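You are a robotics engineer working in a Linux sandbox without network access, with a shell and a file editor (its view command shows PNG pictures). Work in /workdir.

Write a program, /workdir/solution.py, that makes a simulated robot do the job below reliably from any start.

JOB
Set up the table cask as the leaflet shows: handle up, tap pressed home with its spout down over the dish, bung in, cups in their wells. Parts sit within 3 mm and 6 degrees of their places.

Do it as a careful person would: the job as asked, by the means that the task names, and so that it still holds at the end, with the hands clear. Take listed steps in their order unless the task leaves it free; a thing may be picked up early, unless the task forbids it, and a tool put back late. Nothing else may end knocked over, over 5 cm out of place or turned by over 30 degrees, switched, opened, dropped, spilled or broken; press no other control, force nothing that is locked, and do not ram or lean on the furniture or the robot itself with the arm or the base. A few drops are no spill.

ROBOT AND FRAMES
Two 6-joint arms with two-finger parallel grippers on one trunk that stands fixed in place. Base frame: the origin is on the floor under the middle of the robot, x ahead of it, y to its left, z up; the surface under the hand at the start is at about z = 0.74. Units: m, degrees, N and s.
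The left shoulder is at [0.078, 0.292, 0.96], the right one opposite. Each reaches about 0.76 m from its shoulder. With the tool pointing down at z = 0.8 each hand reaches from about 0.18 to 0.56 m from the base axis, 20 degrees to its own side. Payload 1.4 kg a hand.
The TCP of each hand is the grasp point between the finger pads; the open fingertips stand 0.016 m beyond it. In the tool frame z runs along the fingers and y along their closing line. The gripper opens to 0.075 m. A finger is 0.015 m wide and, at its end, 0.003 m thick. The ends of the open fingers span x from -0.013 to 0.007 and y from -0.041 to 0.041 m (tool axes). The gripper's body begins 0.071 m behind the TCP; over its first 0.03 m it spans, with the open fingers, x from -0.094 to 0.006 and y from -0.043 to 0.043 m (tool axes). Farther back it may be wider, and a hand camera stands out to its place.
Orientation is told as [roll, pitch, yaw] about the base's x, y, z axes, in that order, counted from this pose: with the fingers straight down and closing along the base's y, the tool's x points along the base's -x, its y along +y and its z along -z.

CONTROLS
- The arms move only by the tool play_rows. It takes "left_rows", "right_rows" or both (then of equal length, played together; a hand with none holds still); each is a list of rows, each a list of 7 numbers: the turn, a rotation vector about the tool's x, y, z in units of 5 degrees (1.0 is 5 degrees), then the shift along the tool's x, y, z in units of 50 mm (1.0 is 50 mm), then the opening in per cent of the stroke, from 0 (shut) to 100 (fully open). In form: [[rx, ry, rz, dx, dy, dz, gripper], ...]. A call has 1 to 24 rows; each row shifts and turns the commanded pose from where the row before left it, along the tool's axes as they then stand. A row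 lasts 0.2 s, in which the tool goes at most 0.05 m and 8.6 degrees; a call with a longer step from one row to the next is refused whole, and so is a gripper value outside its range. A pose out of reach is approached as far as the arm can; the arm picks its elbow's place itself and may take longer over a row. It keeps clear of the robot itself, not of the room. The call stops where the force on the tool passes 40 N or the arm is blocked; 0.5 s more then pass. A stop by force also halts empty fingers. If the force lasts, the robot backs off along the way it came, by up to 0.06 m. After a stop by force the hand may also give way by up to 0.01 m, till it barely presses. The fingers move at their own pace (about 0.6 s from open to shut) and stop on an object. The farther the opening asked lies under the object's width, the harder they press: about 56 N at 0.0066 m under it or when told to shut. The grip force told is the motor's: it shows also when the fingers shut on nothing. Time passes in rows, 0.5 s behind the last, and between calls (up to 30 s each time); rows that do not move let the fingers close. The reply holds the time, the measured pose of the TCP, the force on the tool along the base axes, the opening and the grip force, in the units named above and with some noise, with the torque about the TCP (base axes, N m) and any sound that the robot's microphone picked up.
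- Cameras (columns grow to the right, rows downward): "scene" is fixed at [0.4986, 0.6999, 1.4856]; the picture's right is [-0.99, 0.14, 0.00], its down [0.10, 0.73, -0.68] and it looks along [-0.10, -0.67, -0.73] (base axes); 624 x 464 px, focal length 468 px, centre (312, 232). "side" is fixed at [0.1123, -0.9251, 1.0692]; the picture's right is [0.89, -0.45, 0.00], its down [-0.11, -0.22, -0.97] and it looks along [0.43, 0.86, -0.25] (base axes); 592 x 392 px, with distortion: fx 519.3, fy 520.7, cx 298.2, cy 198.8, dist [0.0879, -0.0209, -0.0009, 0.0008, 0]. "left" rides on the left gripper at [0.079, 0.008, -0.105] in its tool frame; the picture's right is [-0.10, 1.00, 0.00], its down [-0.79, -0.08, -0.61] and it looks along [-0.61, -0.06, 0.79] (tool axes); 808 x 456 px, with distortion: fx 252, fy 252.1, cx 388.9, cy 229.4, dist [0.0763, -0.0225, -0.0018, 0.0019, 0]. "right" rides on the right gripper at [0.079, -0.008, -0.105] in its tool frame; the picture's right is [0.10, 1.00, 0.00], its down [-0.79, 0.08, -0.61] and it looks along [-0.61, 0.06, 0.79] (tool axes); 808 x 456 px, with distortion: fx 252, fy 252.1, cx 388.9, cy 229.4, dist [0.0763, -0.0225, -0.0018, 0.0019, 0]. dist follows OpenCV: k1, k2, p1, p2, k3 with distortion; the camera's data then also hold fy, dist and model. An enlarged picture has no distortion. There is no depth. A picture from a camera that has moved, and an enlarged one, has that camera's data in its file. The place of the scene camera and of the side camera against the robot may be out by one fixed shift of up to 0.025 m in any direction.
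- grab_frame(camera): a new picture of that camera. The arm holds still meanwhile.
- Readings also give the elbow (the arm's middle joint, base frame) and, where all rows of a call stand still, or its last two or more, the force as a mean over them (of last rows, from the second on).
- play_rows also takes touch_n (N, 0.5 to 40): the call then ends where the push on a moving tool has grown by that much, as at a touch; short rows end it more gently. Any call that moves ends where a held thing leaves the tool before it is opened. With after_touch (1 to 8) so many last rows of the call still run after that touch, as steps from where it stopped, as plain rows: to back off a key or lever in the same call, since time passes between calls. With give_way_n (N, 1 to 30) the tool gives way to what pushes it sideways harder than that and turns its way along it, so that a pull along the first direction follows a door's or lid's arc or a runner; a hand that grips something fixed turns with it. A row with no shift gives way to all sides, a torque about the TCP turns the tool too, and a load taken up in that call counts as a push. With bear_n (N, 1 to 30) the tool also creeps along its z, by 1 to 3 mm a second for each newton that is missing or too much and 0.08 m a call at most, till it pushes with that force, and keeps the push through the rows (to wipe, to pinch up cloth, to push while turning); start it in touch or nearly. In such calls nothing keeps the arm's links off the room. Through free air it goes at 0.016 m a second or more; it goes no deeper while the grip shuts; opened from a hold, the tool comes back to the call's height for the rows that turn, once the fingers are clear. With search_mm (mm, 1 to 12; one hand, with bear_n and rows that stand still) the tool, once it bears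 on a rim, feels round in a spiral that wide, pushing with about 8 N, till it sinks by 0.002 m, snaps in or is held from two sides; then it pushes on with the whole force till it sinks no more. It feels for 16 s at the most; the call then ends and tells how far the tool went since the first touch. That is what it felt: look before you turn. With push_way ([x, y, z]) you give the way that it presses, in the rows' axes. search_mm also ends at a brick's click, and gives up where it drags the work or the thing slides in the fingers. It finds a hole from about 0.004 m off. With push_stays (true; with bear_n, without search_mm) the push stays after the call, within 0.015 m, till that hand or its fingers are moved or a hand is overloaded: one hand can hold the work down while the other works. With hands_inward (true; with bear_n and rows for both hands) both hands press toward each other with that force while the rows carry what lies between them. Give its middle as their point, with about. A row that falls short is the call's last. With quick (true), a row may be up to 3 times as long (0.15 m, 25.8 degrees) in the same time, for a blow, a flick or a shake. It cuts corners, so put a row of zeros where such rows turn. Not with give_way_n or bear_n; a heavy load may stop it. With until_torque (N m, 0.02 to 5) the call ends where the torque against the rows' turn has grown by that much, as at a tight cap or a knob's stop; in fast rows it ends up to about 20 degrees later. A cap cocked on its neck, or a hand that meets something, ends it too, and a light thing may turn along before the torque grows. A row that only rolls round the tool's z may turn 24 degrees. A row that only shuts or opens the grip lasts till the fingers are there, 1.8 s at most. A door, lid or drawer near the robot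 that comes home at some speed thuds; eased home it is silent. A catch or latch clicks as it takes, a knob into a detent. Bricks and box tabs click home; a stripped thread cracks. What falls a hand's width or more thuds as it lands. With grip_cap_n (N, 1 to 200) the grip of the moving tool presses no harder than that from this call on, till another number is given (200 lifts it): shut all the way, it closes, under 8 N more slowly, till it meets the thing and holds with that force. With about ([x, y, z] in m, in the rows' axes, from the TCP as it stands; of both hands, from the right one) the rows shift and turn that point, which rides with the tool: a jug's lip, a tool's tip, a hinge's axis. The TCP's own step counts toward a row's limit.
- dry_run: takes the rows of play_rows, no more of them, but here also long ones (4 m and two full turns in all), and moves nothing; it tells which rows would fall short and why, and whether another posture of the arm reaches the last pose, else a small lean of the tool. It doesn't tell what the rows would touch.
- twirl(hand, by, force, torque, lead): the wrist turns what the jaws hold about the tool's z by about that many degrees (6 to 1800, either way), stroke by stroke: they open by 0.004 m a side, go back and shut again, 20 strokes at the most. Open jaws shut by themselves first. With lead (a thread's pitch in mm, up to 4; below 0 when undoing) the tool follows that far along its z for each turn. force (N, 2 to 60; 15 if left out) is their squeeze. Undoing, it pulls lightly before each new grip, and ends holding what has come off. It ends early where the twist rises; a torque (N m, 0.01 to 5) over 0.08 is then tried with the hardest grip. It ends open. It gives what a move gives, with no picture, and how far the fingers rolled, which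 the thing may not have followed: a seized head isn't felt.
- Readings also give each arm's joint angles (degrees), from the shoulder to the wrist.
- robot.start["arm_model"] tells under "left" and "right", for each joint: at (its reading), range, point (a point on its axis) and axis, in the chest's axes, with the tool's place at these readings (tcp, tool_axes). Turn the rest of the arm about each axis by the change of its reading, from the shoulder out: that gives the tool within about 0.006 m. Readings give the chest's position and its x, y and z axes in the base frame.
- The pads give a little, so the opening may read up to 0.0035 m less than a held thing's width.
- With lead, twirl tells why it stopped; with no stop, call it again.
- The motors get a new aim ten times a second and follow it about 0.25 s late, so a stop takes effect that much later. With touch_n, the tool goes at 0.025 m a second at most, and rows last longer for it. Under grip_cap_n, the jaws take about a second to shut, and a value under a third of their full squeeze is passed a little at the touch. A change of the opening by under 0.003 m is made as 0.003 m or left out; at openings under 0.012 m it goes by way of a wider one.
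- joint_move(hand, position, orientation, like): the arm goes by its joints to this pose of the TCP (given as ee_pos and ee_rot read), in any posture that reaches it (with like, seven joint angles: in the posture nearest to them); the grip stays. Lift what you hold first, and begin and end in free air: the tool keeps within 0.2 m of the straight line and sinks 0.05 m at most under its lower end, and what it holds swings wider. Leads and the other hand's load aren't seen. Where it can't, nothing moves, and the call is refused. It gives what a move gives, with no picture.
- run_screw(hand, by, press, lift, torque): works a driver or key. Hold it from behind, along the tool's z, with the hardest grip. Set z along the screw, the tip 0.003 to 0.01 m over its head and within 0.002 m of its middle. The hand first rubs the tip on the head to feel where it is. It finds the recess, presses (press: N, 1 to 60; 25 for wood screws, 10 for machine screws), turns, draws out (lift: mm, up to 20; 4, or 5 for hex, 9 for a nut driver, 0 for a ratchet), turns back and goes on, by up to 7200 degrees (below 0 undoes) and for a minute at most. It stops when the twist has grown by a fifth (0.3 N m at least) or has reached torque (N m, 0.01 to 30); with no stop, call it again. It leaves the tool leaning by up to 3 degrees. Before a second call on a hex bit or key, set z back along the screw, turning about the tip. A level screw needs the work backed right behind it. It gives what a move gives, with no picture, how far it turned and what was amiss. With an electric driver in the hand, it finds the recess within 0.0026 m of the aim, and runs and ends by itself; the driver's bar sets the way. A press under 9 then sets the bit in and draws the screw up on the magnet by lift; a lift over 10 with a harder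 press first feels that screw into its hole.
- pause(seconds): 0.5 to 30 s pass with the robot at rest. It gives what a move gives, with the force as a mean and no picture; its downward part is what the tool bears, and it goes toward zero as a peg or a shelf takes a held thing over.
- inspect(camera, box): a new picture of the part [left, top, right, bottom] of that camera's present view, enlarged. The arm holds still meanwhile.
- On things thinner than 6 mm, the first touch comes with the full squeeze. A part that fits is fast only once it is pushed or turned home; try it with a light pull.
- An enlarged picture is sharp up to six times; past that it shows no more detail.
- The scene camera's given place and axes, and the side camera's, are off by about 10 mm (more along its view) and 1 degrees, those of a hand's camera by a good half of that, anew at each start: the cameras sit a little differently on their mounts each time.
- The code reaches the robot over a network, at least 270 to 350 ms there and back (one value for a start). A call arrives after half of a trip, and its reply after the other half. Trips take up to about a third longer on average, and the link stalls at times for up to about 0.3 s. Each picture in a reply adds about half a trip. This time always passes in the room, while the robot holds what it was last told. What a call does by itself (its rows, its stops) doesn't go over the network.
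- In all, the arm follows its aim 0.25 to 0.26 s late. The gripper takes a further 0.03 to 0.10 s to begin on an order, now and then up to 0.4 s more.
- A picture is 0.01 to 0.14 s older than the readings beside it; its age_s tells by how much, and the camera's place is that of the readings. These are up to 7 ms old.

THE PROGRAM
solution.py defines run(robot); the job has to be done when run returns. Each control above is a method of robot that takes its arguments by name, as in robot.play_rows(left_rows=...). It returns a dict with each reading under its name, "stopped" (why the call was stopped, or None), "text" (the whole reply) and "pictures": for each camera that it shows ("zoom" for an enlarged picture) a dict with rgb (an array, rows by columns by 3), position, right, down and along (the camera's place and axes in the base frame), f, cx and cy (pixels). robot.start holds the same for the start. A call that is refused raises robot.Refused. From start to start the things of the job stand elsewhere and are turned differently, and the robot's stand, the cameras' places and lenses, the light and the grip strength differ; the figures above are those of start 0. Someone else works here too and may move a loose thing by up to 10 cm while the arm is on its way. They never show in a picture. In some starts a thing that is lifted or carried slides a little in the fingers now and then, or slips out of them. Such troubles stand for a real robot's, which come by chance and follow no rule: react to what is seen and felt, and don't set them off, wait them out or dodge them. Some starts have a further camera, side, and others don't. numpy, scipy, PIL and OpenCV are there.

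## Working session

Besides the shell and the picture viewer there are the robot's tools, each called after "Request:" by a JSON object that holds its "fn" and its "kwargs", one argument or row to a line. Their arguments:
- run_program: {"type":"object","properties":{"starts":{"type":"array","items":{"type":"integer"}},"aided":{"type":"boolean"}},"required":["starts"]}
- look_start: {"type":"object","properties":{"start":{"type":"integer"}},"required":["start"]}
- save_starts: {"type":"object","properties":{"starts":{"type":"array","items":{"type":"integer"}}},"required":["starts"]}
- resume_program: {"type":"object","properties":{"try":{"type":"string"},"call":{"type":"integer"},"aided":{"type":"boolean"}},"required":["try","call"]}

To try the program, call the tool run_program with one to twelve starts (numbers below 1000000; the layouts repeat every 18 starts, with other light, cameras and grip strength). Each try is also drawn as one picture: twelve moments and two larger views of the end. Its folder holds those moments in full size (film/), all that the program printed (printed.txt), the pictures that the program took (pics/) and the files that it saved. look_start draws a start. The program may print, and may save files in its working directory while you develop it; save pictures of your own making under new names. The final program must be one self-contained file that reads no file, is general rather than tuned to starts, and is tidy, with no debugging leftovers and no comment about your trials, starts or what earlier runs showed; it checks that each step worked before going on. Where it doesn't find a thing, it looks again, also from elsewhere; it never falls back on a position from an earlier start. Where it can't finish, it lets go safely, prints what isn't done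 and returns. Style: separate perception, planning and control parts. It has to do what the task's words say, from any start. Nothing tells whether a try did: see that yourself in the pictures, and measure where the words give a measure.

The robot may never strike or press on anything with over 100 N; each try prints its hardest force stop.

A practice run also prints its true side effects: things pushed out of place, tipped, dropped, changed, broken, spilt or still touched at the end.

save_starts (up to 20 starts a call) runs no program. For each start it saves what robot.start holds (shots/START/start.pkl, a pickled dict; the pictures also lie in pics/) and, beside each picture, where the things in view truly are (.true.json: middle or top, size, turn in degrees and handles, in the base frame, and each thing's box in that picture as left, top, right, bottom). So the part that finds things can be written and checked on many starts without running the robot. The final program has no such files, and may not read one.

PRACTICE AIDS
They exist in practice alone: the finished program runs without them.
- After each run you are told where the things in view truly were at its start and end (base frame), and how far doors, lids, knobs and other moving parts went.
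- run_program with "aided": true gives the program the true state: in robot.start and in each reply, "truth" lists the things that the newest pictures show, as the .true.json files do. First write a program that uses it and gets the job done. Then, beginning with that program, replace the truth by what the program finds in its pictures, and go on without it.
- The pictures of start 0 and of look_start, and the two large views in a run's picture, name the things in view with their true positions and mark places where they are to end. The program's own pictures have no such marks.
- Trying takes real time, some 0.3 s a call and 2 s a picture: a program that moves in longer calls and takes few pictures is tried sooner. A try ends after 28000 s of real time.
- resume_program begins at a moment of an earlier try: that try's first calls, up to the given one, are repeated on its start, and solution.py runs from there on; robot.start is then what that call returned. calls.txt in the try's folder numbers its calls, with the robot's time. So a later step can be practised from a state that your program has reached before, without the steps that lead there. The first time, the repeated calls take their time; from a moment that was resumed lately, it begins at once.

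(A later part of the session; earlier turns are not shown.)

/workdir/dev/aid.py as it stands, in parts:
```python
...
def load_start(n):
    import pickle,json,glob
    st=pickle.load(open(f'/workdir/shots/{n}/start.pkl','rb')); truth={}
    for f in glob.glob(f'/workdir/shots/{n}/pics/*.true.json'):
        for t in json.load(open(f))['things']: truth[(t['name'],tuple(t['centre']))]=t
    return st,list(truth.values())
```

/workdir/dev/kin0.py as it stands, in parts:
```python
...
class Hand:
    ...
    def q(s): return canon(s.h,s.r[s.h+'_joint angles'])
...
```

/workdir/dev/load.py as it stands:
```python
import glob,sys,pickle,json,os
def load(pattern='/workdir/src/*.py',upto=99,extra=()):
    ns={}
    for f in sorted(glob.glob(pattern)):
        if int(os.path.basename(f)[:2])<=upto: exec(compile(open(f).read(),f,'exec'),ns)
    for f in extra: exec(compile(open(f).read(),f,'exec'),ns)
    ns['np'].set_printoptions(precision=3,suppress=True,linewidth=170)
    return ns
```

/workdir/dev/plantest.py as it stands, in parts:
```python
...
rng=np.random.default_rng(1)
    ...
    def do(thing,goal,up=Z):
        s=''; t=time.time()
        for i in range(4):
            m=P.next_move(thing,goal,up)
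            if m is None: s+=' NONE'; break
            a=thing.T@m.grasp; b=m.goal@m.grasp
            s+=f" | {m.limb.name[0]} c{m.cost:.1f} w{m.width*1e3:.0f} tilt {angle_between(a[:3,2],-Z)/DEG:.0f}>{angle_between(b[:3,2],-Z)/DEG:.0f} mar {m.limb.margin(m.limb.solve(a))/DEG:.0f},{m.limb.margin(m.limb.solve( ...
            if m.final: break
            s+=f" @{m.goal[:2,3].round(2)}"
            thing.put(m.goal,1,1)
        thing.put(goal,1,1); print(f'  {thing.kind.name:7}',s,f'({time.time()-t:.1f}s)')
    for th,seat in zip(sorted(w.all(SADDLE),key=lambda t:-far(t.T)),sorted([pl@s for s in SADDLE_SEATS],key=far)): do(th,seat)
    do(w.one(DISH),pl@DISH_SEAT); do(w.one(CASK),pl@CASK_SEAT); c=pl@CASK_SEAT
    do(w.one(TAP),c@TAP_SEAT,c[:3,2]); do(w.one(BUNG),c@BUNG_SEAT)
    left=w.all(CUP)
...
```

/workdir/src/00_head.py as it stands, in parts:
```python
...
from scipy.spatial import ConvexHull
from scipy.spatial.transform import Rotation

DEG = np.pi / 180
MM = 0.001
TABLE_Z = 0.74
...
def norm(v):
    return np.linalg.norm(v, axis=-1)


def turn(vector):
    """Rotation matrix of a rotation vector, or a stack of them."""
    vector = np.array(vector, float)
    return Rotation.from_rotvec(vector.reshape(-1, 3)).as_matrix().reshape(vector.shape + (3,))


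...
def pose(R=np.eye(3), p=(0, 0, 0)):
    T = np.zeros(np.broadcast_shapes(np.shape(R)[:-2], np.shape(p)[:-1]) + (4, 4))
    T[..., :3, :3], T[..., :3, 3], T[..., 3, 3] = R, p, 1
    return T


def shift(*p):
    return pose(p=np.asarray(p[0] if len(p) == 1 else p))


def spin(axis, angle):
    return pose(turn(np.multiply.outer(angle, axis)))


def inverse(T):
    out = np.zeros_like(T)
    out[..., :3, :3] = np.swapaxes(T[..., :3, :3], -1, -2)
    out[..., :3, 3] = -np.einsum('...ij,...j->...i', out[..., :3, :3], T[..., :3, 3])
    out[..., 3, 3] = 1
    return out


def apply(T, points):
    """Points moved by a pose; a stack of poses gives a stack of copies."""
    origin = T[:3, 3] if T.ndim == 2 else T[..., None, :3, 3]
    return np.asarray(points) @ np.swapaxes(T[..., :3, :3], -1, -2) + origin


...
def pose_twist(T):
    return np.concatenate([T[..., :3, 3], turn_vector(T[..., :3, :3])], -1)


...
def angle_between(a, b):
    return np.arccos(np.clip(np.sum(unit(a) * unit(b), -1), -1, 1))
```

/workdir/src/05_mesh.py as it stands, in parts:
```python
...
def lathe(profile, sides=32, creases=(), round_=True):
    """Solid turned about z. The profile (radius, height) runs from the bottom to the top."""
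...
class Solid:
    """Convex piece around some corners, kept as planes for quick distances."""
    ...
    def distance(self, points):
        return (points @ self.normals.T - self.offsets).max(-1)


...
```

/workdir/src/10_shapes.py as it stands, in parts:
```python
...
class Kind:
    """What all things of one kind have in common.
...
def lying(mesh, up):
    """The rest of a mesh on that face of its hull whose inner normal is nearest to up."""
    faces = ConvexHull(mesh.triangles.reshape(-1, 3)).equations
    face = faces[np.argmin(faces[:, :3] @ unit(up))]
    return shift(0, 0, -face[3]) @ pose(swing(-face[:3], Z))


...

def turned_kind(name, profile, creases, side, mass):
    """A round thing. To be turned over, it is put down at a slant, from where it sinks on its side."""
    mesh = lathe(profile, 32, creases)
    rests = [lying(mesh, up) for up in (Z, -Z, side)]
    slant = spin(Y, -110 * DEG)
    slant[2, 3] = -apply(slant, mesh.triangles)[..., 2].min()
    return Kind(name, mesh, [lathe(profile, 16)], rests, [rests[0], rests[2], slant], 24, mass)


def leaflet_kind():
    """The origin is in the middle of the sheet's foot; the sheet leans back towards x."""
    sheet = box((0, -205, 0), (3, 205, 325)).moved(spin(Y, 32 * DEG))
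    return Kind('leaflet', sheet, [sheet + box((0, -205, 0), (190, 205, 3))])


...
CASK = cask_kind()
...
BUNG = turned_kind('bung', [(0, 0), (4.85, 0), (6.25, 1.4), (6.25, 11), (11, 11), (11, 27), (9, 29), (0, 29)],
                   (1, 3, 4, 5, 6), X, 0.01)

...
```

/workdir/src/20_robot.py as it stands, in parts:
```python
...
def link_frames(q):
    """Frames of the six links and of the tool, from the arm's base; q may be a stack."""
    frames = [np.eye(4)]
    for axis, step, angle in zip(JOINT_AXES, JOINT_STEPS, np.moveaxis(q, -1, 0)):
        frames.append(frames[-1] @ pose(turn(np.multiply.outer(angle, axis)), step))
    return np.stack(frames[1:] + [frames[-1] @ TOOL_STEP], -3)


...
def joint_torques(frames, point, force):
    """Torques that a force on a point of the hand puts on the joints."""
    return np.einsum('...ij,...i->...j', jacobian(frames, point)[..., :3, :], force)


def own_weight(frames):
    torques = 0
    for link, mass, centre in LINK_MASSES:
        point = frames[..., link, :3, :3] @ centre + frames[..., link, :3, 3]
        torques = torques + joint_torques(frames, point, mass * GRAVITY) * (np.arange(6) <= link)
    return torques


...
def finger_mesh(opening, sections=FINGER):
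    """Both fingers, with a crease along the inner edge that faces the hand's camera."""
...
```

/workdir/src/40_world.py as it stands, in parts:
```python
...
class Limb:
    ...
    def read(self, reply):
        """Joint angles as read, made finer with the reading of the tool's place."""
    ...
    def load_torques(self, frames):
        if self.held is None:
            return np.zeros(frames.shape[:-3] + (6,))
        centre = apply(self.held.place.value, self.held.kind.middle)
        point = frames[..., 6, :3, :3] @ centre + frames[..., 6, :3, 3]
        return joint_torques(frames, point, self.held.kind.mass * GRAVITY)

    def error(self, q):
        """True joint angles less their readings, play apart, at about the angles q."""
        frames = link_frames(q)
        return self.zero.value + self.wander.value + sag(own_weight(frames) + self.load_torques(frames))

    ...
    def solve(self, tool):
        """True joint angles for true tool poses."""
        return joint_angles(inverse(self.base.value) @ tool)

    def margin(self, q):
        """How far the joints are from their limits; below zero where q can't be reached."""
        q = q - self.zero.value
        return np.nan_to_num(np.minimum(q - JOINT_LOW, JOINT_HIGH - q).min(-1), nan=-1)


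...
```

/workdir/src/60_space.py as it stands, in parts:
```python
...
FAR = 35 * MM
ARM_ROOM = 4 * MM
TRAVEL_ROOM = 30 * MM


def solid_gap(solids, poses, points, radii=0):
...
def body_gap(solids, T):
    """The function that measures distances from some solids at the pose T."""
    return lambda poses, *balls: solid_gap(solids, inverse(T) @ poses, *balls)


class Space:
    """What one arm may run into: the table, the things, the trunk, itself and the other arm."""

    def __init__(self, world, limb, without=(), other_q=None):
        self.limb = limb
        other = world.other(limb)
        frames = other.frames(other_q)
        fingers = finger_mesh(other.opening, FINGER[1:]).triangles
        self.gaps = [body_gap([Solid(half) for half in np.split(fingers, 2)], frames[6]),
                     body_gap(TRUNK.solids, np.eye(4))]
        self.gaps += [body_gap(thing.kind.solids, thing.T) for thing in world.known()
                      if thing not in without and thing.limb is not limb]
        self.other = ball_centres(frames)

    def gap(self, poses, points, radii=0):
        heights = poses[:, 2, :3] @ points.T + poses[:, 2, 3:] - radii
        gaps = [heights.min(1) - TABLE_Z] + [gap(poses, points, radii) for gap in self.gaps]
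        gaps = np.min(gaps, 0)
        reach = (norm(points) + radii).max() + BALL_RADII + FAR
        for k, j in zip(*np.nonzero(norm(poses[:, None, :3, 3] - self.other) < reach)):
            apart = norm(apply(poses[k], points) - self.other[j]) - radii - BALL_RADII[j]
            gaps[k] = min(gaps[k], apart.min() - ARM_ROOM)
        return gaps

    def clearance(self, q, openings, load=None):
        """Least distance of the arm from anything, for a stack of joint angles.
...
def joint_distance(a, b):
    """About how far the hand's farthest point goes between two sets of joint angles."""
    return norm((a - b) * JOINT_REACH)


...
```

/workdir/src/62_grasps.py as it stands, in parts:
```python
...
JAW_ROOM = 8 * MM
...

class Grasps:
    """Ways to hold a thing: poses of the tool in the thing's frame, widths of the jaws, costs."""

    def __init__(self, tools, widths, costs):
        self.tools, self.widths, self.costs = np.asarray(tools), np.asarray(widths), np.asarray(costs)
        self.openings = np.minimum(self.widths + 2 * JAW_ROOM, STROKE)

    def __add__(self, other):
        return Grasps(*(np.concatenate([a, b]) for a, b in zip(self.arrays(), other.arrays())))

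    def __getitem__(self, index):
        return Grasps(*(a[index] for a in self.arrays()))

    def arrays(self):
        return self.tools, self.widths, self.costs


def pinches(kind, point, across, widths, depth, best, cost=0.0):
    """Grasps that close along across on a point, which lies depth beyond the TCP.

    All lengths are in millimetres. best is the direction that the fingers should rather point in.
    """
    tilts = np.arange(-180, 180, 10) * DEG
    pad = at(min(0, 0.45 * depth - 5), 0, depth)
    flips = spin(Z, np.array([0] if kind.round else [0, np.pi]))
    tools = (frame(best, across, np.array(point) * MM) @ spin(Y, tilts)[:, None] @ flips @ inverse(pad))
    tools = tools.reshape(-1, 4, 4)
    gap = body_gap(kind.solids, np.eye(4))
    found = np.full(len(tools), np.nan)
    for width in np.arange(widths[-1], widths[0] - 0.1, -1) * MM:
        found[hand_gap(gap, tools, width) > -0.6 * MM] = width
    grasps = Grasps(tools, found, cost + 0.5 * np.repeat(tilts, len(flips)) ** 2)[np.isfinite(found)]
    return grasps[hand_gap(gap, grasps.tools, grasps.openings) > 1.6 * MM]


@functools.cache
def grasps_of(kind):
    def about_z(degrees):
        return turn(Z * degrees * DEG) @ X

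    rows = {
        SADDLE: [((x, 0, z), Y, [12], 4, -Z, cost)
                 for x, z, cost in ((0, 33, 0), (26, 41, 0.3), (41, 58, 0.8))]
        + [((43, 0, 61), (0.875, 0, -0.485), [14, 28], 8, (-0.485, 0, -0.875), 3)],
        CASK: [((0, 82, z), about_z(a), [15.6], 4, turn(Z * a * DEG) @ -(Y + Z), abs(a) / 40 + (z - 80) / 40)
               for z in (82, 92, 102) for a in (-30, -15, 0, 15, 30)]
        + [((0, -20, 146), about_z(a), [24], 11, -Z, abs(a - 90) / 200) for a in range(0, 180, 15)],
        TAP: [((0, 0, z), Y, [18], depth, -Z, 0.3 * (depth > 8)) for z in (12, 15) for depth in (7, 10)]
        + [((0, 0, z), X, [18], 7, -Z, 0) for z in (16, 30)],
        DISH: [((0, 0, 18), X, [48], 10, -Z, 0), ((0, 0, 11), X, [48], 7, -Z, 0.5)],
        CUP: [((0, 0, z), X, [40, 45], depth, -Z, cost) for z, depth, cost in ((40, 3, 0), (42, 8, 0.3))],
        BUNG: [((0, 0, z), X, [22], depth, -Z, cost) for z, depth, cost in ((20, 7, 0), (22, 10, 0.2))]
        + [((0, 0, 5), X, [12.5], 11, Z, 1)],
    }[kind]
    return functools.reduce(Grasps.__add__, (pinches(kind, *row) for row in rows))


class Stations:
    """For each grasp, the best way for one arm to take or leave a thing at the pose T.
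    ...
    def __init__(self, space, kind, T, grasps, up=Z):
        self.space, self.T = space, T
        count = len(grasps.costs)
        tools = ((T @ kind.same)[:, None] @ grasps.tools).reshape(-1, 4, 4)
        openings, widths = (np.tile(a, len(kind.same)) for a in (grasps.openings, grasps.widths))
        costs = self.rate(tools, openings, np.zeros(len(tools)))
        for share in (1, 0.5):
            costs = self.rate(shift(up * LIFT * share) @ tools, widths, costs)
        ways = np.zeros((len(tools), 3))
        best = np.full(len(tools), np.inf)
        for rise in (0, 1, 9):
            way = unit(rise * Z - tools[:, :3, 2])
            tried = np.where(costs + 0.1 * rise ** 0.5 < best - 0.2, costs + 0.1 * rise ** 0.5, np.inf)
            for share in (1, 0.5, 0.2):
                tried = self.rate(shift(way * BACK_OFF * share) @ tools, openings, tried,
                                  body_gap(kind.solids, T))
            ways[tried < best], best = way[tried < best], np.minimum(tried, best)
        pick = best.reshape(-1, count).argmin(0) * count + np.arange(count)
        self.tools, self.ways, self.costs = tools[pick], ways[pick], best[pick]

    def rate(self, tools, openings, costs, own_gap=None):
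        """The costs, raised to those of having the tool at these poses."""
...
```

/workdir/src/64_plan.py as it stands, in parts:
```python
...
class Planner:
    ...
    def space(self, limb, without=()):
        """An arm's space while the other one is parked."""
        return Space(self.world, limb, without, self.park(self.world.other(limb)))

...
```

```bash
cd /workdir && python - <<'E'
p='dev/plantest.py'; s=open(p).read()
s=s.replace("if m is None: s+=' NONE'; break","""if m is None:
                s+=' NONE'; g=grasps_of(thing.kind)
                for T,u in ((thing.T,Z),(goal,up)):
                    for l in w.limbs:
                        S=Stations(P.space(l,[thing]),thing.kind,T,g,u); tools=((T@thing.kind.same)[:,None]@g.tools).reshape(-1,4,4); q=l.solve(tools); ok=l.margin(q)>0
                        op=np.tile(g.openings,len(thing.kind.same)); cl=S.space.clearance(q[ok],op[ok]) if ok.any() else np.zeros(1)
                        s+=f' [{l.name[0]} reach {ok.sum()} free {(cl>0.0012).sum()} best {cl.max()*1e3:.1f} ok {np.isfinite(S.costs).sum()}]'
                s+=f' at {thing.T[:3,3]}'
                break""")
open(p,'w').write(s)
E
export OMP_NUM_THREADS=1; (python dev/plantest.py 0 1  > /tmp/o1 2>&1 &) ; python dev/plantest.py 5 7 14 > /tmp/o2 2>&1; cat /tmp/o1 /tmp/o2 | grep -E "==|NONE"; python - <<'E'
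import sys; sys.path.insert(0,'/workdir/dev')
from load import *
globals().update(load(extra=['/workdir/dev/aid.py']))
for k in (CASK,BUNG): print(np.unique(np.round(grasps_of(k).widths*1e3,1),return_counts=True))
for n in range(18):
    st,tr=load_start(n); print(n,[(t['name'],t['centre']) for t in tr if t['name'] in ('wooden bung','tap block')])
E
```

```text
== start 0 plinth [ 0.5  -0.04] -90
  cask     NONE [l reach 0 free 0 best 0.0 ok 0] [r reach 2 free 2 best 35.0 ok 0] [l reach 114 free 107 best 35.0 ok 94] [r reach 118 free 118 best 35.0 ok 111] at [ 0.593 -0.275  0.74 ] (1.2s)
  tap      NONE [l reach 20 free 0 best -1.9 ok 0] [r reach 59 free 0 best -0.8 ok 0] [l reach 18 free 6 best 21.8 ok 6] [r reach 13 free 6 best 21.8 ok 6] at [0.318 0.154 0.749] (0.5s)
  bung     NONE [l reach 278 free 0 best 0.9 ok 0] [r reach 93 free 0 best -6.6 ok 0] [l reach 104 free 36 best 7.1 ok 12] [r reach 133 free 56 best 7.3 ok 20] at [0.541 0.124 0.769] (0.8s)
== start 1 plinth [0.506 0.059] -88
  tap      NONE [l reach 26 free 0 best -6.9 ok 0] [r reach 50 free 0 best -7.4 ok 0] [l reach 13 free 6 best 21.8 ok 6] [r reach 20 free 6 best 21.8 ok 6] at [0.309 0.211 0.749] (0.4s)
  bung     NONE [l reach 100 free 0 best -13.9 ok 0] [r reach 44 free 0 best -39.6 ok 0] [l reach 136 free 59 best 7.3 ok 20] [r reach 94 free 29 best 7.0 ok 12] at [0.657 0.1   0.74 ] (0.6s)
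== start 5 plinth [ 0.524 -0.149] -95
  cask     NONE [l reach 0 free 0 best 0.0 ok 0] [r reach 2 free 2 best 35.0 ok 0] [l reach 87 free 79 best 35.0 ok 76] [r reach 127 free 127 best 35.0 ok 121] at [ 0.58  -0.376  0.74 ] (1.1s)
  tap      NONE [l reach 24 free 0 best -1.9 ok 0] [r reach 60 free 0 best -0.4 ok 0] [l reach 19 free 7 best 21.8 ok 6] [r reach 13 free 6 best 21.8 ok 6] at [0.315 0.136 0.749] (0.4s)
== start 7 plinth [0.477 0.088] -177
  cask     NONE [l reach 0 free 0 best 0.0 ok 0] [r reach 0 free 0 best 0.0 ok 0] [l reach 191 free 191 best 35.0 ok 168] [r reach 81 free 81 best 35.0 ok 70] at [ 0.605 -0.105  0.74 ] (0.6s)
  tap      NONE [l reach 20 free 0 best -1.9 ok 0] [r reach 42 free 0 best -29.9 ok 0] [l reach 33 free 11 best 21.8 ok 11] [r reach 72 free 1 best 1.3 ok 0] at [0.315 0.273 0.749] (0.4s)
  cup      NONE [l reach 72 free 0 best -5.2 ok 0] [r reach 64 free 0 best -7.5 ok 0] [l reach 189 free 14 best 20.8 ok 13] [r reach 84 free 0 best -20.2 ok 0] at [0.688 0.006 0.74 ] (0.5s)
  cup      NONE [l reach 207 free 81 best 35.0 ok 20] [r reach 367 free 208 best 35.0 ok 22] [l reach 141 free 0 best -7.8 ok 0] [r reach 110 free 0 best -2.5 ok 0] at [ 0.419 -0.106  0.74 ] (1.3s)
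== start 14 plinth [0.541 0.08 ] -1
  tap      NONE [l reach 24 free 0 best 0.2 ok 0] [r reach 26 free 0 best -1.9 ok 0] [l reach 43 free 0 best 0.1 ok 0] [r reach 31 free 11 best 21.8 ok 10] at [0.292 0.086 0.749] (0.3s)
  cup      NONE [l reach 287 free 192 best 35.0 ok 21] [r reach 396 free 305 best 35.0 ok 22] [l reach 124 free 0 best -13.4 ok 0] [r reach 45 free 0 best -38.9 ok 0] at [ 0.354 -0.109  0.74 ] (1.2s)
(array([15.6, 24. ]), array([473,  24]))
(array([22.]), array([72]))
0 [('wooden bung', [0.541, 0.124, 0.754]), ('tap block', [0.474, 0.193, 0.75])]
1 [('wooden bung', [0.657, 0.1, 0.754]), ('tap block', [0.45, 0.28, 0.75])]
2 [('wooden bung', [0.53, 0.199, 0.754]), ('tap block', [0.45, 0.23, 0.75])]
3 [('wooden bung', [0.403, 0.31, 0.754]), ('tap block', [0.45, 0.18, 0.75])]
4 [('wooden bung', [0.662, 0.451, 0.754]), ('tap block', [0.45, 0.33, 0.75])]
5 [('wooden bung', [0.546, 0.274, 0.754]), ('tap block', [0.45, 0.08, 0.75])]
6 [('wooden bung', [0.39, 0.339, 0.754]), ('tap block', [0.5, 0.38, 0.75])]
7 [('wooden bung', [0.488, 0.452, 0.754]), ('tap block', [0.5, 0.33, 0.75])]
8 [('wooden bung', [0.385, 0.118, 0.754]), ('tap block', [0.45, 0.18, 0.75])]
9 [('wooden bung', [0.307, 0.221, 0.754]), ('tap block', [0.45, 0.28, 0.75])]
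10 [('wooden bung', [0.656, 0.334, 0.754]), ('tap block', [0.45, 0.33, 0.75])]
11 [('wooden bung', [0.354, 0.506, 0.754]), ('tap block', [0.45, 0.38, 0.75])]
12 [('wooden bung', [0.284, 0.245, 0.754]), ('tap block', [0.45, 0.33, 0.75])]
13 [('wooden bung', [0.301, 0.183, 0.754]), ('tap block', [0.45, 0.23, 0.75])]
14 [('wooden bung', [0.341, -0.05, 0.754]), ('tap block', [0.45, 0.28, 0.75])]
15 [('wooden bung', [0.523, 0.392, 0.754]), ('tap block', [0.45, 0.18, 0.75])]
16 [('wooden bung', [0.399, 0.423, 0.754]), ('tap block', [0.45, 0.33, 0.75])]
17 [('wooden bung', [0.364, 0.386, 0.754]), ('tap block', [0.45, 0.28, 0.75])]
```

```bash
cd /workdir && python - <<'E'
p='src/62_grasps.py'; s=open(p).read()
s=s.replace("""[((0, -20, 146), about_z(a), [24], 11, -Z, abs(a - 90) / 200) for a in range(0, 180, 15)],""",
"""[((0, -20, z), about_z(a), [24], 11, -Z, (z - 146) / 3)
           for z in (146, 147.5, 149) for a in range(0, 180, 15)],""")
s=s.replace("""TAP: [((0, 0, z), Y, [18], depth, -Z, 0.3 * (depth > 8)) for z in (12, 15) for depth in (7, 10)]""",
"""TAP: [((0, 0, z), about_z(a), [18], depth, -Z, depth / 8)
              for z in (10, 12.5, 15) for depth in (7, 9.5) for a in (80, 100)]""")
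open(p,'w').write(s)
p='src/60_space.py'; s=open(p).read()
s=s.replace("gaps = [heights.min(1) - TABLE_Z]","gaps = [heights.min(1) - TABLE_Z + TABLE_GRAZE]").replace("TRAVEL_ROOM = 30 * MM\n","TRAVEL_ROOM = 30 * MM\nTABLE_GRAZE = 2 * MM\n")
open(p,'w').write(s)
p='src/10_shapes.py'; s=open(p).read()
s=s.replace("def turned_kind(name, profile, creases, side, mass):","def turned_kind(name, profile, creases, side, mass, pieces=None):")
s=s.replace("Kind(name, mesh, [lathe(profile, 16)], rests,","Kind(name, mesh, pieces or [lathe(profile, 16)], rests,")
s=s.replace("(1, 3, 4, 5, 6), X, 0.01)","(1, 3, 4, 5, 6), X, 0.01, [rod((0, 0, 0), (0, 0, 11), 6.25), rod((0, 0, 11), (0, 0, 29), 11)])")
open(p,'w').write(s)
E
cat > src/70_arm.py <<'E'


# ======================================================================================
# Control: moving a soft arm along true joint angles
# ======================================================================================

STIFFNESS = np.array([80, 80, 80, 10, 10, 10])
FRICTION = np.array([0.4, 0.5, 0.8, 0.85, 0.6, 0.55]) * DEG
FRICTION_PER_LOAD = np.array([0, 0.09, 0, 0, 0, 0]) * DEG
DROOP = np.array([0, 0.17, 0.17, 0.17, 0, 0]) * DEG
EXTRA_DELAY = np.array([0, 0, 0, 0.1, 0.1, 0.1])
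ROW_TIME = 0.2
FAST, SLOW = 0.16, 0.04


class Trouble(Exception):
    """Something did not go as planned; the step can be tried again."""


class Arm:
    """aim are the joint angles that the motors were last told; at is where that should put them."""

    def __init__(self, robot, world, limb):
        self.robot, self.world, self.limb = robot, world, limb
        self.aim = limb.reading
        self.grip = 100.0
        self.reply = robot.start

    def note(self, reply, passed=()):
        self.reply = reply
        for limb in self.world.limbs:
            limb.note(reply, passed if limb is self.limb else ())

    def told_tool(self, aims):
        return self.limb.root @ link_frames(aims)[..., 6, :, :]

    def take_over(self):
        """Gives the arm its present place as an absolute aim, from which the rows then count."""
        self.aim = self.limb.reading
        tool = self.told_tool(self.aim)
        angles = Rotation.from_matrix(tool[:3, :3] * [-1, 1, -1]).as_euler('xyz', degrees=True)
        self.note(self.robot.joint_move(hand=self.limb.name, position=tool[:3, 3].tolist(),
                                        orientation=angles.tolist()))

    def play(self, aims, **options):
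        """Leads the motors through these aims, a row each. Raises Trouble if the arm is stopped."""
        steps = [self.aim]
        for aim in aims:
            move = pose_twist(inverse(self.told_tool(steps[-1])) @ self.told_tool(aim))
            parts = 1 + int(max(norm(move[:3]) / (47 * MM), norm(move[3:]) / (8.1 * DEG)))
            steps += list(np.linspace(steps[-1], aim, parts + 1)[1:])
        tools = self.told_tool(np.array(steps))
        moves = pose_twist(inverse(tools[:-1]) @ tools[1:])
        rows = np.c_[moves[:, 3:] / (5 * DEG), moves[:, :3] / (50 * MM), np.full(len(moves), self.grip)]
        for first in range(0, len(rows), 24):
            last = min(first + 24, len(rows))
            reply = self.robot.play_rows(**{self.limb.name + '_rows': rows[first:last].tolist()}, **options)
            behind = (self.limb.reading - steps[first]) if last - first > 3 else None
            self.note(reply)
            self.aim = steps[last]
            if reply['stopped']:
                self.aim = self.limb.reading
                raise Trouble(reply['stopped'])

    def rest(self, seconds=0.6):
        self.note(self.robot.pause(seconds=seconds))

    def aims(self, q, ways, force=np.zeros(3), point=None):
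        """Aims that bring the joints to the true angles q, each moving the way given by ways.

        With force, the point of the hand (in the tool's frame) also presses with it.
        """
        limb = self.limb
        frames = link_frames(q)
        load = limb.load_torques(frames)
        lag = FRICTION + FRICTION_PER_LOAD * abs(own_weight(frames) + load)
        spot = apply(frames[..., 6, :, :], [np.zeros(3) if point is None else point])[..., 0, :]
        torques = joint_torques(frames, spot, force) - load
        return q - limb.error(q) + ways * (lag + limb.PLAY) - DROOP + torques / STIFFNESS

    def follow(self, path, speed=FAST):
        """Goes from where the arm is through the true joint angles of path."""
        path = np.r_[[self.limb.q], path]
        lengths = np.maximum(joint_distance(path[1:], path[:-1]),
                             norm(np.diff(path[:, 3:], axis=0)) * 0.27)
        total = np.r_[0, np.cumsum(lengths)]
        if total[-1] < 0.2 * MM:
            return
        count = 1 + int(total[-1] / (speed * ROW_TIME))
        paces = np.r_[0.5, np.ones(count), 0.6, 0.3] if speed > SLOW else np.ones(count)
        marks = np.r_[0, np.cumsum(paces)] / paces.sum() * total[-1]
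        q = np.stack([np.interp(marks, total, column) for column in path.T], -1)
        steps = np.diff(q, axis=0)
        ways, way = [], np.zeros(6)
        for step in steps:
            way = np.clip(way + step / (0.12 * DEG), -1, 1)
            ways.append(way)
        ahead = np.r_[steps[1:], np.zeros((1, 6))] * EXTRA_DELAY / ROW_TIME
        self.play(self.aims(q[1:], np.array(ways)) + ahead)

    def line(self, tool):
        """True joint angles along the straight way from the tool's pose to this one."""
        start = self.limb.tool
        move = pose_twist(inverse(start) @ tool)
        shares = np.linspace(0, 1, 3 + int(norm(move[:3]) / (10 * MM)))[1:, None]
        path = self.limb.solve(start @ pose(turn(shares * move[3:]), shares * move[:3]))
        if np.any(self.limb.margin(path) < -1 * DEG):
            raise Trouble('out of reach')
        return path

    def glide(self, tool, speed=SLOW):
        self.follow(self.line(tool), speed)

    def jaws(self, opening, force=200):
        self.grip = float(np.clip(100 * opening / STROKE, 0, 100))
        self.play([self.aim] * 3, grip_cap_n=force)
E
export OMP_NUM_THREADS=1; (python dev/plantest.py 0 1 2 > /tmp/o1 2>&1 &) ; python dev/plantest.py 5 7 14 > /tmp/o2 2>&1; cat /tmp/o1 /tmp/o2 | grep -E "==|NONE|tap|cask|bung"
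```

```text
== start 5 plinth [ 0.524 -0.149] -95
  cask     | r c17.4 w24 tilt 30>90 mar 21,7 (4.0s)
  tap      NONE [l reach 52 free 0 best -0.8 ok 0] [r reach 142 free 14 best 5.0 ok 14] [l reach 35 free 6 best 21.8 ok 6] [r reach 27 free 6 best 21.8 ok 6] at [0.315 0.136 0.749] (12.1s)
  bung     | l c18.3 w22 tilt 20>20 mar 60,40 @[0.38 0.32] | r c10.4 w22 tilt 50>50 mar 7,65 (3.3s)
== start 7 plinth [0.477 0.088] -177
  cask     | r c15.5 w24 tilt 80>90 mar 7,16 (4.0s)
  tap      NONE [l reach 40 free 0 best 0.2 ok 0] [r reach 67 free 0 best -27.9 ok 0] [l reach 52 free 11 best 21.8 ok 11] [r reach 159 free 2 best 5.1 ok 0] at [0.315 0.273 0.749] (0.6s)
  bung     | l c8.2 w22 tilt 30>30 mar 64,39 (0.6s)
  cup      NONE [l reach 72 free 0 best -5.2 ok 0] [r reach 64 free 0 best -7.5 ok 0] [l reach 189 free 14 best 20.8 ok 13] [r reach 84 free 0 best -20.2 ok 0] at [0.688 0.006 0.74 ] (0.6s)
  cup      NONE [l reach 207 free 81 best 35.0 ok 20] [r reach 367 free 208 best 35.0 ok 22] [l reach 141 free 0 best -7.8 ok 0] [r reach 110 free 0 best -2.5 ok 0] at [ 0.419 -0.106  0.74 ] (1.5s)
== start 14 plinth [0.541 0.08 ] -1
  cask     | r c11.6 w24 tilt 40>63 mar 25,7 (0.8s)
  tap      NONE [l reach 64 free 19 best 5.0 ok 19] [r reach 71 free 4 best 2.9 ok 4] [l reach 125 free 0 best -0.2 ok 0] [r reach 45 free 10 best 21.8 ok 10] at [0.292 0.086 0.749] (12.1s)
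  bung     | l c8.3 w22 tilt 30>30 mar 63,37 (0.7s)
  cup      NONE [l reach 287 free 192 best 35.0 ok 21] [r reach 396 free 305 best 35.0 ok 22] [l reach 124 free 0 best -13.4 ok 0] [r reach 45 free 0 best -38.3 ok 0] at [ 0.354 -0.109  0.74 ] (1.3s)
```

```bash
cd /workdir && python - <<'E'
p='src/10_shapes.py'; s=open(p).read()
a=s.index('def turned_kind('); b=s.index('def leaflet_kind')
s=s[:a]+'''def turned_kind(name, profile, creases, side, mass, pieces=None):
    mesh = lathe(profile, 32, creases)
    rests = [lying(mesh, up) for up in (Z, -Z, side)]
    return Kind(name, mesh, pieces or [lathe(profile, 16)], rests, rests[:1], 24, mass)


'''+s[b:]
open(p,'w').write(s)

p='src/62_grasps.py'; s=open(p).read()
a=s.index('class Grasps:'); b=s.index('    def __add__')
s=s[:a]+'''class Grasps:
    """Ways to hold a thing: poses of the tool in the thing's frame, widths of the jaws, costs,
    and the torques that they bear well."""

    def __init__(self, tools, widths, costs, holds):
        self.tools, self.widths = np.asarray(tools), np.asarray(widths)
        self.costs, self.holds = (np.broadcast_to(a, self.widths.shape) for a in (costs, holds))
        self.openings = np.minimum(self.widths + 2 * JAW_ROOM, STROKE)

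'''+s[b:]
s=s.replace("return self.tools, self.widths, self.costs\n","return self.tools, self.widths, self.costs, self.holds\n")
s=s.replace("depth, best, cost=0.0):","depth, best, cost, hold=0.2):")
s=s.replace("    grasps = Grasps(tools, found, cost + 0.5 * np.repeat(tilts, len(flips)) ** 2)[np.isfinite(found)]","    costs = cost + 0.5 * np.repeat(tilts, len(flips)) ** 2\n    grasps = Grasps(tools, found, costs, hold)[np.isfinite(found)]")
s=s.replace("-Z, (z - 146) / 3)","-Z, (z - 146) / 3, 0.05)")
s=s.replace("""        + [((0, 0, z), X, [18], 7, -Z, 0) for z in (16, 30)],""","""        + [((0, 0, 34), X, [18], depth, -Z, 0) for depth in (6, 9)]
        + [((x, 19, 28), Z, [4.3], 11, -Y, 0.5) for x in (-8, 0, 8)],""")
s=s.replace("""        costs = self.rate(tools, openings, np.zeros(len(tools)))
""","""        costs = self.rate(tools, openings, np.zeros(len(tools)))
        levers = norm((apply(T, kind.middle) - tools[:, :3, 3])[:, :2])
""")
s=s.replace("""        pick = best.reshape(-1, count)""","""        best += (levers * kind.mass * norm(GRAVITY) / np.tile(grasps.holds, len(kind.same))) ** 2
        pick = best.reshape(-1, count)""")
open(p,'w').write(s)

p='src/60_space.py'; s=open(p).read()
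s=s.replace('''        fingers = finger_mesh(other.opening, FINGER[1:]).triangles
        self.gaps = [body_gap([Solid(half) for half in np.split(fingers, 2)], frames[6]),
                     body_gap(TRUNK.solids, np.eye(4))]
''','''        jaws = np.round(np.array(jaws or [other.opening]) / MM)
        self.gaps = [body_gap(finger_solids(*jaws), frames[6]), body_gap(TRUNK.solids, np.eye(4))]
''')
s=s.replace('''class Space:
    """What one arm may run into: the table, the things, the trunk, itself and the other arm."""

    def __init__(self, world, limb, without=(), other_q=None):''','''@functools.cache
def finger_solids(*openings):
    """Solids that cover the fingers at all of these openings, given in millimetres."""
    return [Solid([np.split(finger_mesh(opening * MM, part).triangles, 2)[side] for opening in openings])
            for part in (FINGER[1:4], FINGER[3:]) for side in (0, 1)]


class Space:
    """What one arm may run into: the table, the things, the trunk, itself and the other arm.

    other_q and jaws, if given, stand for the other arm's joint angles and for its openings.
    """

    def __init__(self, world, limb, without=(), other_q=None, jaws=None):''')
s=s.replace('''        for k, j in zip(*np.nonzero(norm(poses[:, None, :3, 3] - self.other) < reach)):
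            apart = norm(apply(poses[k], points) - self.other[j]) - radii - BALL_RADII[j]
            gaps[k] = min(gaps[k], apart.min() - ARM_ROOM)
        return gaps
''','''        near = norm(poses[:, None, :3, 3] - self.other) < reach
        for j in np.flatnonzero(near.any(0)):
            k = near[:, j]
            centres = np.einsum('nij,ni->nj', poses[k, :3, :3], self.other[j] - poses[k, :3, 3])
            apart = cdist(centres, points) - radii - BALL_RADII[j] - ARM_ROOM
            gaps[k] = np.minimum(gaps[k], apart.min(1))
        return gaps
''')
open(p,'w').write(s)
p='src/00_head.py'; s=open(p).read()
s=s.replace("from scipy.spatial.transform","from scipy.spatial.distance import cdist\nfrom scipy.spatial.transform")
open(p,'w').write(s)
E
cat > src/64_plan.py <<'E'


class Stop:
    """A pose on a thing's way, with each arm's Stations for bringing it there and for taking it on."""

    def __init__(self, T, bring, take, cost=0.0, in_air=False):
        self.T, self.bring, self.take, self.cost, self.in_air = T, bring, take, cost, in_air


class OneGrasp:
    """Stands for Stations where only the grasp k is of use."""

    def __init__(self, T, grasps, k, cost=0.0):
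        self.tools, self.ways = T @ grasps.tools, np.zeros((len(grasps.costs), 3))
        self.costs = np.where(np.arange(len(grasps.costs)) == k, cost, np.inf)


class Move:
    """One carry: an arm takes a thing with the grasp k at one stop and leaves it at another."""

    def __init__(self, limb, grasps, k, source, target, final, cost):
        self.limb, self.final, self.in_air, self.cost = limb, final, target.in_air, cost
        self.width, self.opening = grasps.widths[k], grasps.openings[k]
        take, bring = source.take[limb], target.bring[limb]
        self.grasp, self.take_way = inverse(source.T) @ take.tools[k], take.ways[k]
        self.goal, self.leave_way = bring.tools[k] @ inverse(self.grasp), bring.ways[k]


class Planner:
    TABLE_COST = 4
    HANDOVER_COST = 8

    def __init__(self, world):
        self.world = world
        self.rng = np.random.default_rng(0)

    def park(self, limb):
        """Joint angles that keep an arm out of the other's way."""
        return np.array([-limb.sign * 75, -15, 100, 80, 0, 0]) * DEG

    def space(self, limb, without=()):
        """An arm's space while the other one is parked."""
        return Space(self.world, limb, without, self.park(self.world.other(limb)))

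    def stop(self, thing, T, grasps, up=Z, cost=0.0):
        stations = {limb: Stations(self.space(limb, [thing]), thing.kind, T, grasps, up)
                    for limb in self.world.limbs}
        return Stop(T, stations, stations, cost)

    def handover(self, thing, grasps, k, giver, q):
        """The stop where the giver, at the joint angles q, holds a thing out with the grasp k."""
        tool = giver.frames(q)[6]
        T = tool @ inverse(grasps.tools[k])
        taker = self.world.other(giver)
        space = Space(self.world, taker, [thing], q, [grasps.widths[k], grasps.openings[k]])
        return Stop(T, {giver: OneGrasp(T, grasps, k)},
                    {taker: Stations(space, thing.kind, T, grasps, tool[:3, 2])}, self.HANDOVER_COST, True)

    def table_stops(self, thing, goal, grasps):
        """Stops on free parts of the table, the handier ones first."""
        kind = thing.kind
        spots = np.c_[self.rng.uniform((0.28, -0.5), (0.62, 0.5), (600, 2)), np.full(600, TABLE_Z + 0.02)]
        room = np.full(len(spots), 0.12)
        for other in self.world.known():
            if other is not thing:
                local = apply(inverse(other.T), spots)
                room = np.min([room] + [solid.distance(local) for solid in other.kind.solids], 0)
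        detour = norm(spots - thing.middle) + norm(spots - goal[:3, 3])
        order = np.argsort(detour - 5 * room + self.rng.uniform(0, 0.3, len(spots)))
        for spot in spots[order[room[order] > 0.6 * kind.radius + 15 * MM]]:
            rest = min(kind.stands, key=lambda rest: angle_between(rest[2, :3], thing.T[2, :3]))
            T = (shift(*spot[:2], TABLE_Z) @ spin(Z, self.rng.uniform(0, 2 * np.pi))
                 @ shift(-apply(rest, kind.middle) * [1, 1, 0]) @ rest)
            yield self.stop(thing, T, grasps, cost=self.TABLE_COST)

    def air_stops(self, thing, grasps, stops):
        """Handovers from grasps that can be had at one of the stops to grasps that suit the goal."""
        givers = [(limb, take.costs + grasps.costs) for stop in stops if stop is not stops[1]
                  for limb, take in stop.take.items() if np.isfinite(take.costs).any()]
        while givers and thing.kind is not CASK:
            giver, costs = givers[int(len(givers) * self.rng.uniform() ** 3)]
            taker = self.world.other(giver)
            wanted = stops[1].bring[taker].costs
            k, j = (np.argmin(c + self.rng.uniform(0, 5, len(c)))
                    for c in (costs, np.where(np.isfinite(wanted), wanted, 99) + grasps.costs))
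            tools = pose(Rotation.random(300, self.rng).as_matrix(),
                         self.rng.uniform((0.3, -0.08, 0.92), (0.5, 0.08, 1.1), (300, 3)))
            q = giver.solve(tools)
            met = tools @ inverse(grasps.tools[k]) @ grasps.tools[j]
            ease = np.minimum(giver.margin(q), taker.margin(taker.solve(met)))
            q = q[np.argmax(ease)]
            if ease.max() > 8 * DEG and self.space(giver, [thing]).clearance(q[None], STROKE)[0] >= FAR:
                yield self.handover(thing, grasps, k, giver, q)
            else:
                yield Stop(None, {}, {})

    def next_move(self, thing, goal, up=Z, source_up=Z, direct=False):
        """The first carry of the cheapest chain that brings a thing to the pose goal, or None."""
        grasps, holder = grasps_of(thing.kind), thing.limb
        if holder:
            k = len(grasps.costs)
            grasps = grasps + Grasps([inverse(thing.place.value)], [holder.opening + 2 * MM], 0, 0.2)
            first = self.handover(thing, grasps, k, holder, holder.q)
            first.take[holder] = first.bring[holder]
        else:
            first = self.stop(thing, thing.T, grasps, source_up)
        stops = [first, self.stop(thing, goal, grasps, up)]

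        def carries(a, b):
            return {limb: a.take[limb].costs + b.bring[limb].costs + grasps.costs + b.cost + 0.1
                    for limb in a.take if limb in b.bring}

        if not all(any(np.isfinite(s.costs).any() for s in stop.take.values()) for stop in stops):
            return None
        on_table = self.table_stops(thing, goal, grasps)
        known = {}
        for batch in range(12):
            for a, b in itertools.product(stops, stops):
                if (a, b) not in known:
                    known[a, b] = min((c.min() for c in carries(a, b).values()), default=np.inf)
            lengths = np.array([[known[a, b] for b in stops] for a in stops])
            total, after = dijkstra(lengths.T, indices=1, return_predecessors=True)
            if direct or total[0] < 8 + 5 * batch:
                break
            stops += itertools.islice(on_table, 12)
            stops += itertools.islice(self.air_stops(thing, grasps, stops), 20 * (batch > 0))
        if after[0] < 0:
            return None
        target = stops[after[0]]
        limb, costs = min(carries(first, target).items(), key=lambda item: item[1].min())
        return Move(limb, grasps, costs.argmin(), first, target, target is stops[1], total[0])
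E
python - <<'E'
p='/workdir/dev/plantest.py'; s=open(p).read()
s=s.replace("""            thing.put(m.goal,1,1)
""","""            thing.put(m.goal,1,1)
            for l in w.limbs: l.reading=P.park(l)
            if m.in_air:
                l=m.limb; q=l.solve(m.goal@m.grasp); l.reading=q-l.error(q); l.opening=m.width-0.002; thing.take(l); s+='AIR'
""")
open(p,'w').write(s)
E
export OMP_NUM_THREADS=1; (python dev/plantest.py 0 1 2 > /tmp/o1 2>&1 &) ; python dev/plantest.py 5 7 14 > /tmp/o2 2>&1; sleep 8; cat /tmp/o1 /tmp/o2
```

```text
== start 0 plinth [ 0.5  -0.04] -90
  saddle   | l c5.7 w23 tilt 48>48 mar 65,62 (0.5s)
  saddle   | l c5.7 w22 tilt 41>41 mar 48,73 (0.3s)
  dish     | l c6.1 w48 tilt 0>0 mar 26,25 (0.3s)
  cask     | r c25.5 w24 tilt 20>20 mar 23,46 @[ 0.37 -0.41] | r c4.8 w16 tilt 15>75 mar 27,49 (18.0s)
  tap      | r c6.7 w4 tilt 28>50 mar 56,6 (0.6s)
  bung     | l c15.4 w12 tilt 10>95 mar 24,24 @[ 0.5  -0.07]AIR | r c4.4 w22 tilt 54>60 mar 42,58 (9.6s)
  cup      | r c3.7 w43 tilt 50>50 mar 38,62 (0.6s)
  cup      | l c3.7 w43 tilt 40>40 mar 37,49 (1.0s)
  cup      | r c3.6 w43 tilt 30>30 mar 29,64 (0.9s)
  cup      | r c3.9 w43 tilt 50>50 mar 58,43 (0.8s)
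== start 1 plinth [0.506 0.059] -88
  saddle   | l c5.8 w22 tilt 41>41 mar 54,61 (0.4s)
  saddle   | l c5.9 w23 tilt 48>48 mar 56,52 (0.4s)
  dish     | l c15.1 w48 tilt 50>50 mar 31,34 @[0.43 0.5 ] | l c5.2 w48 tilt 0>0 mar 37,32 (5.9s)
  cask     | r c5.1 w16 tilt 5>85 mar 26,40 (1.2s)
  tap      | l c14.6 w4 tilt 2>2 mar 50,46 @[0.33 0.04] | r c5.9 w4 tilt 2>80 mar 29,23 (5.5s)
  bung     NONE [l reach 100 free 0 best -13.9 ok 0] [r reach 44 free 0 best -39.6 ok 0] [l reach 136 free 59 best 7.3 ok 20] [r reach 94 free 29 best 7.0 ok 12] at [0.657 0.1   0.74 ] (0.8s)
  cup      | r c10.8 w43 tilt 40>40 mar 52,47 @[ 0.46 -0.15] | l c3.4 w43 tilt 50>50 mar 61,62 (5.3s)
  cup      | r c3.5 w43 tilt 50>50 mar 51,69 (0.5s)
  cup      | r c4.4 w43 tilt 50>50 mar 39,33 (0.8s)
  cup      | r c3.2 w43 tilt 40>40 mar 71,63 (0.7s)
== start 2 plinth [ 0.475 -0.004] -89
  saddle   | l c5.8 w23 tilt 48>48 mar 61,73 (0.3s)
  saddle   | l c6.0 w23 tilt 48>48 mar 40,51 (0.4s)
  dish     | l c6.8 w48 tilt 10>10 mar 18,34 (0.4s)
  cask     | r c14.2 w16 tilt 25>25 mar 64,43 @[ 0.51 -0.3 ] | r c4.8 w16 tilt 45>45 mar 30,55 (10.0s)
  tap      | l c27.9 w4 tilt 2>20 mar 30,14 @[0.35 0.09]AIR | l c10.6 w4 tilt 20>2 mar 14,24 @[ 0.27 -0.11] | r c4.5 w4 tilt 28>50 mar 49,43 (11.5s)
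  bung     | l c3.4 w22 tilt 40>40 mar 59,37 (0.5s)
  cup      | r c3.9 w43 tilt 40>40 mar 32,53 (0.7s)
  cup      | r c10.8 w43 tilt 20>20 mar 44,50 @[ 0.42 -0.25] | l c3.6 w43 tilt 50>50 mar 36,60 (4.9s)
  cup      | r c3.8 w43 tilt 30>30 mar 25,61 (0.8s)
  cup      | r c4.0 w43 tilt 50>50 mar 61,41 (0.7s)
== start 5 plinth [ 0.524 -0.149] -95
  saddle   | r c5.7 w23 tilt 48>48 mar 53,71 (0.4s)
  saddle   | l c5.7 w23 tilt 48>48 mar 71,57 (0.4s)
  dish     | l c11.9 w48 tilt 10>10 mar 62,58 @[ 0.28 -0.02] | r c5.0 w48 tilt 0>0 mar 47,38 (4.0s)
  cask     | r c24.5 w24 tilt 40>40 mar 22,47 @[ 0.43 -0.37] | r c4.4 w16 tilt 25>65 mar 40,57 (16.5s)
  tap      | r c4.7 w4 tilt 38>40 mar 65,20 (0.6s)
  bung     | l c11.0 w22 tilt 20>20 mar 60,68 @[0.48 0.24] | r c4.1 w22 tilt 50>50 mar 19,65 (3.3s)
  cup      | r c4.2 w43 tilt 40>40 mar 30,48 (1.0s)
  cup      | l c3.5 w43 tilt 50>50 mar 66,46 (0.6s)
  cup      | r c4.0 w43 tilt 50>50 mar 22,41 (0.5s)
  cup      | r c3.9 w43 tilt 40>40 mar 40,47 (0.7s)
== start 7 plinth [0.477 0.088] -177
  saddle   | l c5.5 w12 tilt 10>10 mar 17,39 (0.4s)
  saddle   | l c6.0 w23 tilt 48>48 mar 52,49 (0.3s)
  dish     | l c5.0 w48 tilt 0>0 mar 50,31 (0.5s)
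  cask     | r c29.4 w24 tilt 40>40 mar 15,31 @[ 0.42 -0.22] | l c6.2 w16 tilt 45>45 mar 69,8 (24.7s)
  tap      | l c4.9 w4 tilt 8>70 mar 52,26 (0.4s)
  bung     | l c3.3 w22 tilt 30>30 mar 64,39 (0.6s)
  cup      NONE [l reach 72 free 0 best -5.2 ok 0] [r reach 64 free 0 best -7.5 ok 0] [l reach 189 free 14 best 20.8 ok 13] [r reach 84 free 0 best -20.2 ok 0] at [0.688 0.006 0.74 ] (0.7s)
  cup      NONE [l reach 207 free 81 best 35.0 ok 20] [r reach 367 free 208 best 35.0 ok 22] [l reach 141 free 0 best -7.8 ok 0] [r reach 110 free 0 best -2.5 ok 0] at [ 0.419 -0.106  0.74 ] (1.5s)
  cup      | r c3.3 w43 tilt 40>40 mar 58,71 (1.0s)
  cup      | r c3.4 w43 tilt 40>40 mar 45,57 (0.8s)
== start 14 plinth [0.541 0.08 ] -1
  saddle   | l c3.7 w12 tilt 20>20 mar 33,51 (0.4s)
  saddle   | l c6.0 w22 tilt 41>41 mar 59,50 (0.3s)
  dish     | l c8.7 w48 tilt 20>20 mar 50,6 (4.0s)
  cask     | r c14.5 w16 tilt 35>35 mar 73,60 @[ 0.55 -0.13] | r c5.5 w16 tilt 35>60 mar 30,51 (8.5s)
  tap      | l c15.6 w4 tilt 8>48 mar 47,52 @[0.42 0.01]AIR | r c4.6 w4 tilt 74>40 mar 43,47 (5.2s)
  bung     | l c3.4 w22 tilt 30>30 mar 63,37 (0.8s)
  cup      NONE [l reach 287 free 192 best 35.0 ok 21] [r reach 396 free 305 best 35.0 ok 22] [l reach 124 free 0 best -13.4 ok 0] [r reach 45 free 0 best -38.3 ok 0] at [ 0.354 -0.109  0.74 ] (1.4s)
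  cup      NONE [l reach 31 free 0 best -27.3 ok 0] [r reach 346 free 267 best 35.0 ok 22] [l reach 100 free 0 best -17.3 ok 0] [r reach 82 free 2 best 8.0 ok 2] at [ 0.511 -0.274  0.74 ] (59.3s)
  cup      | l c3.4 w43 tilt 40>40 mar 48,47 (0.8s)
  cup      | r c3.1 w43 tilt 40>40 mar 67,70 (0.8s)
```

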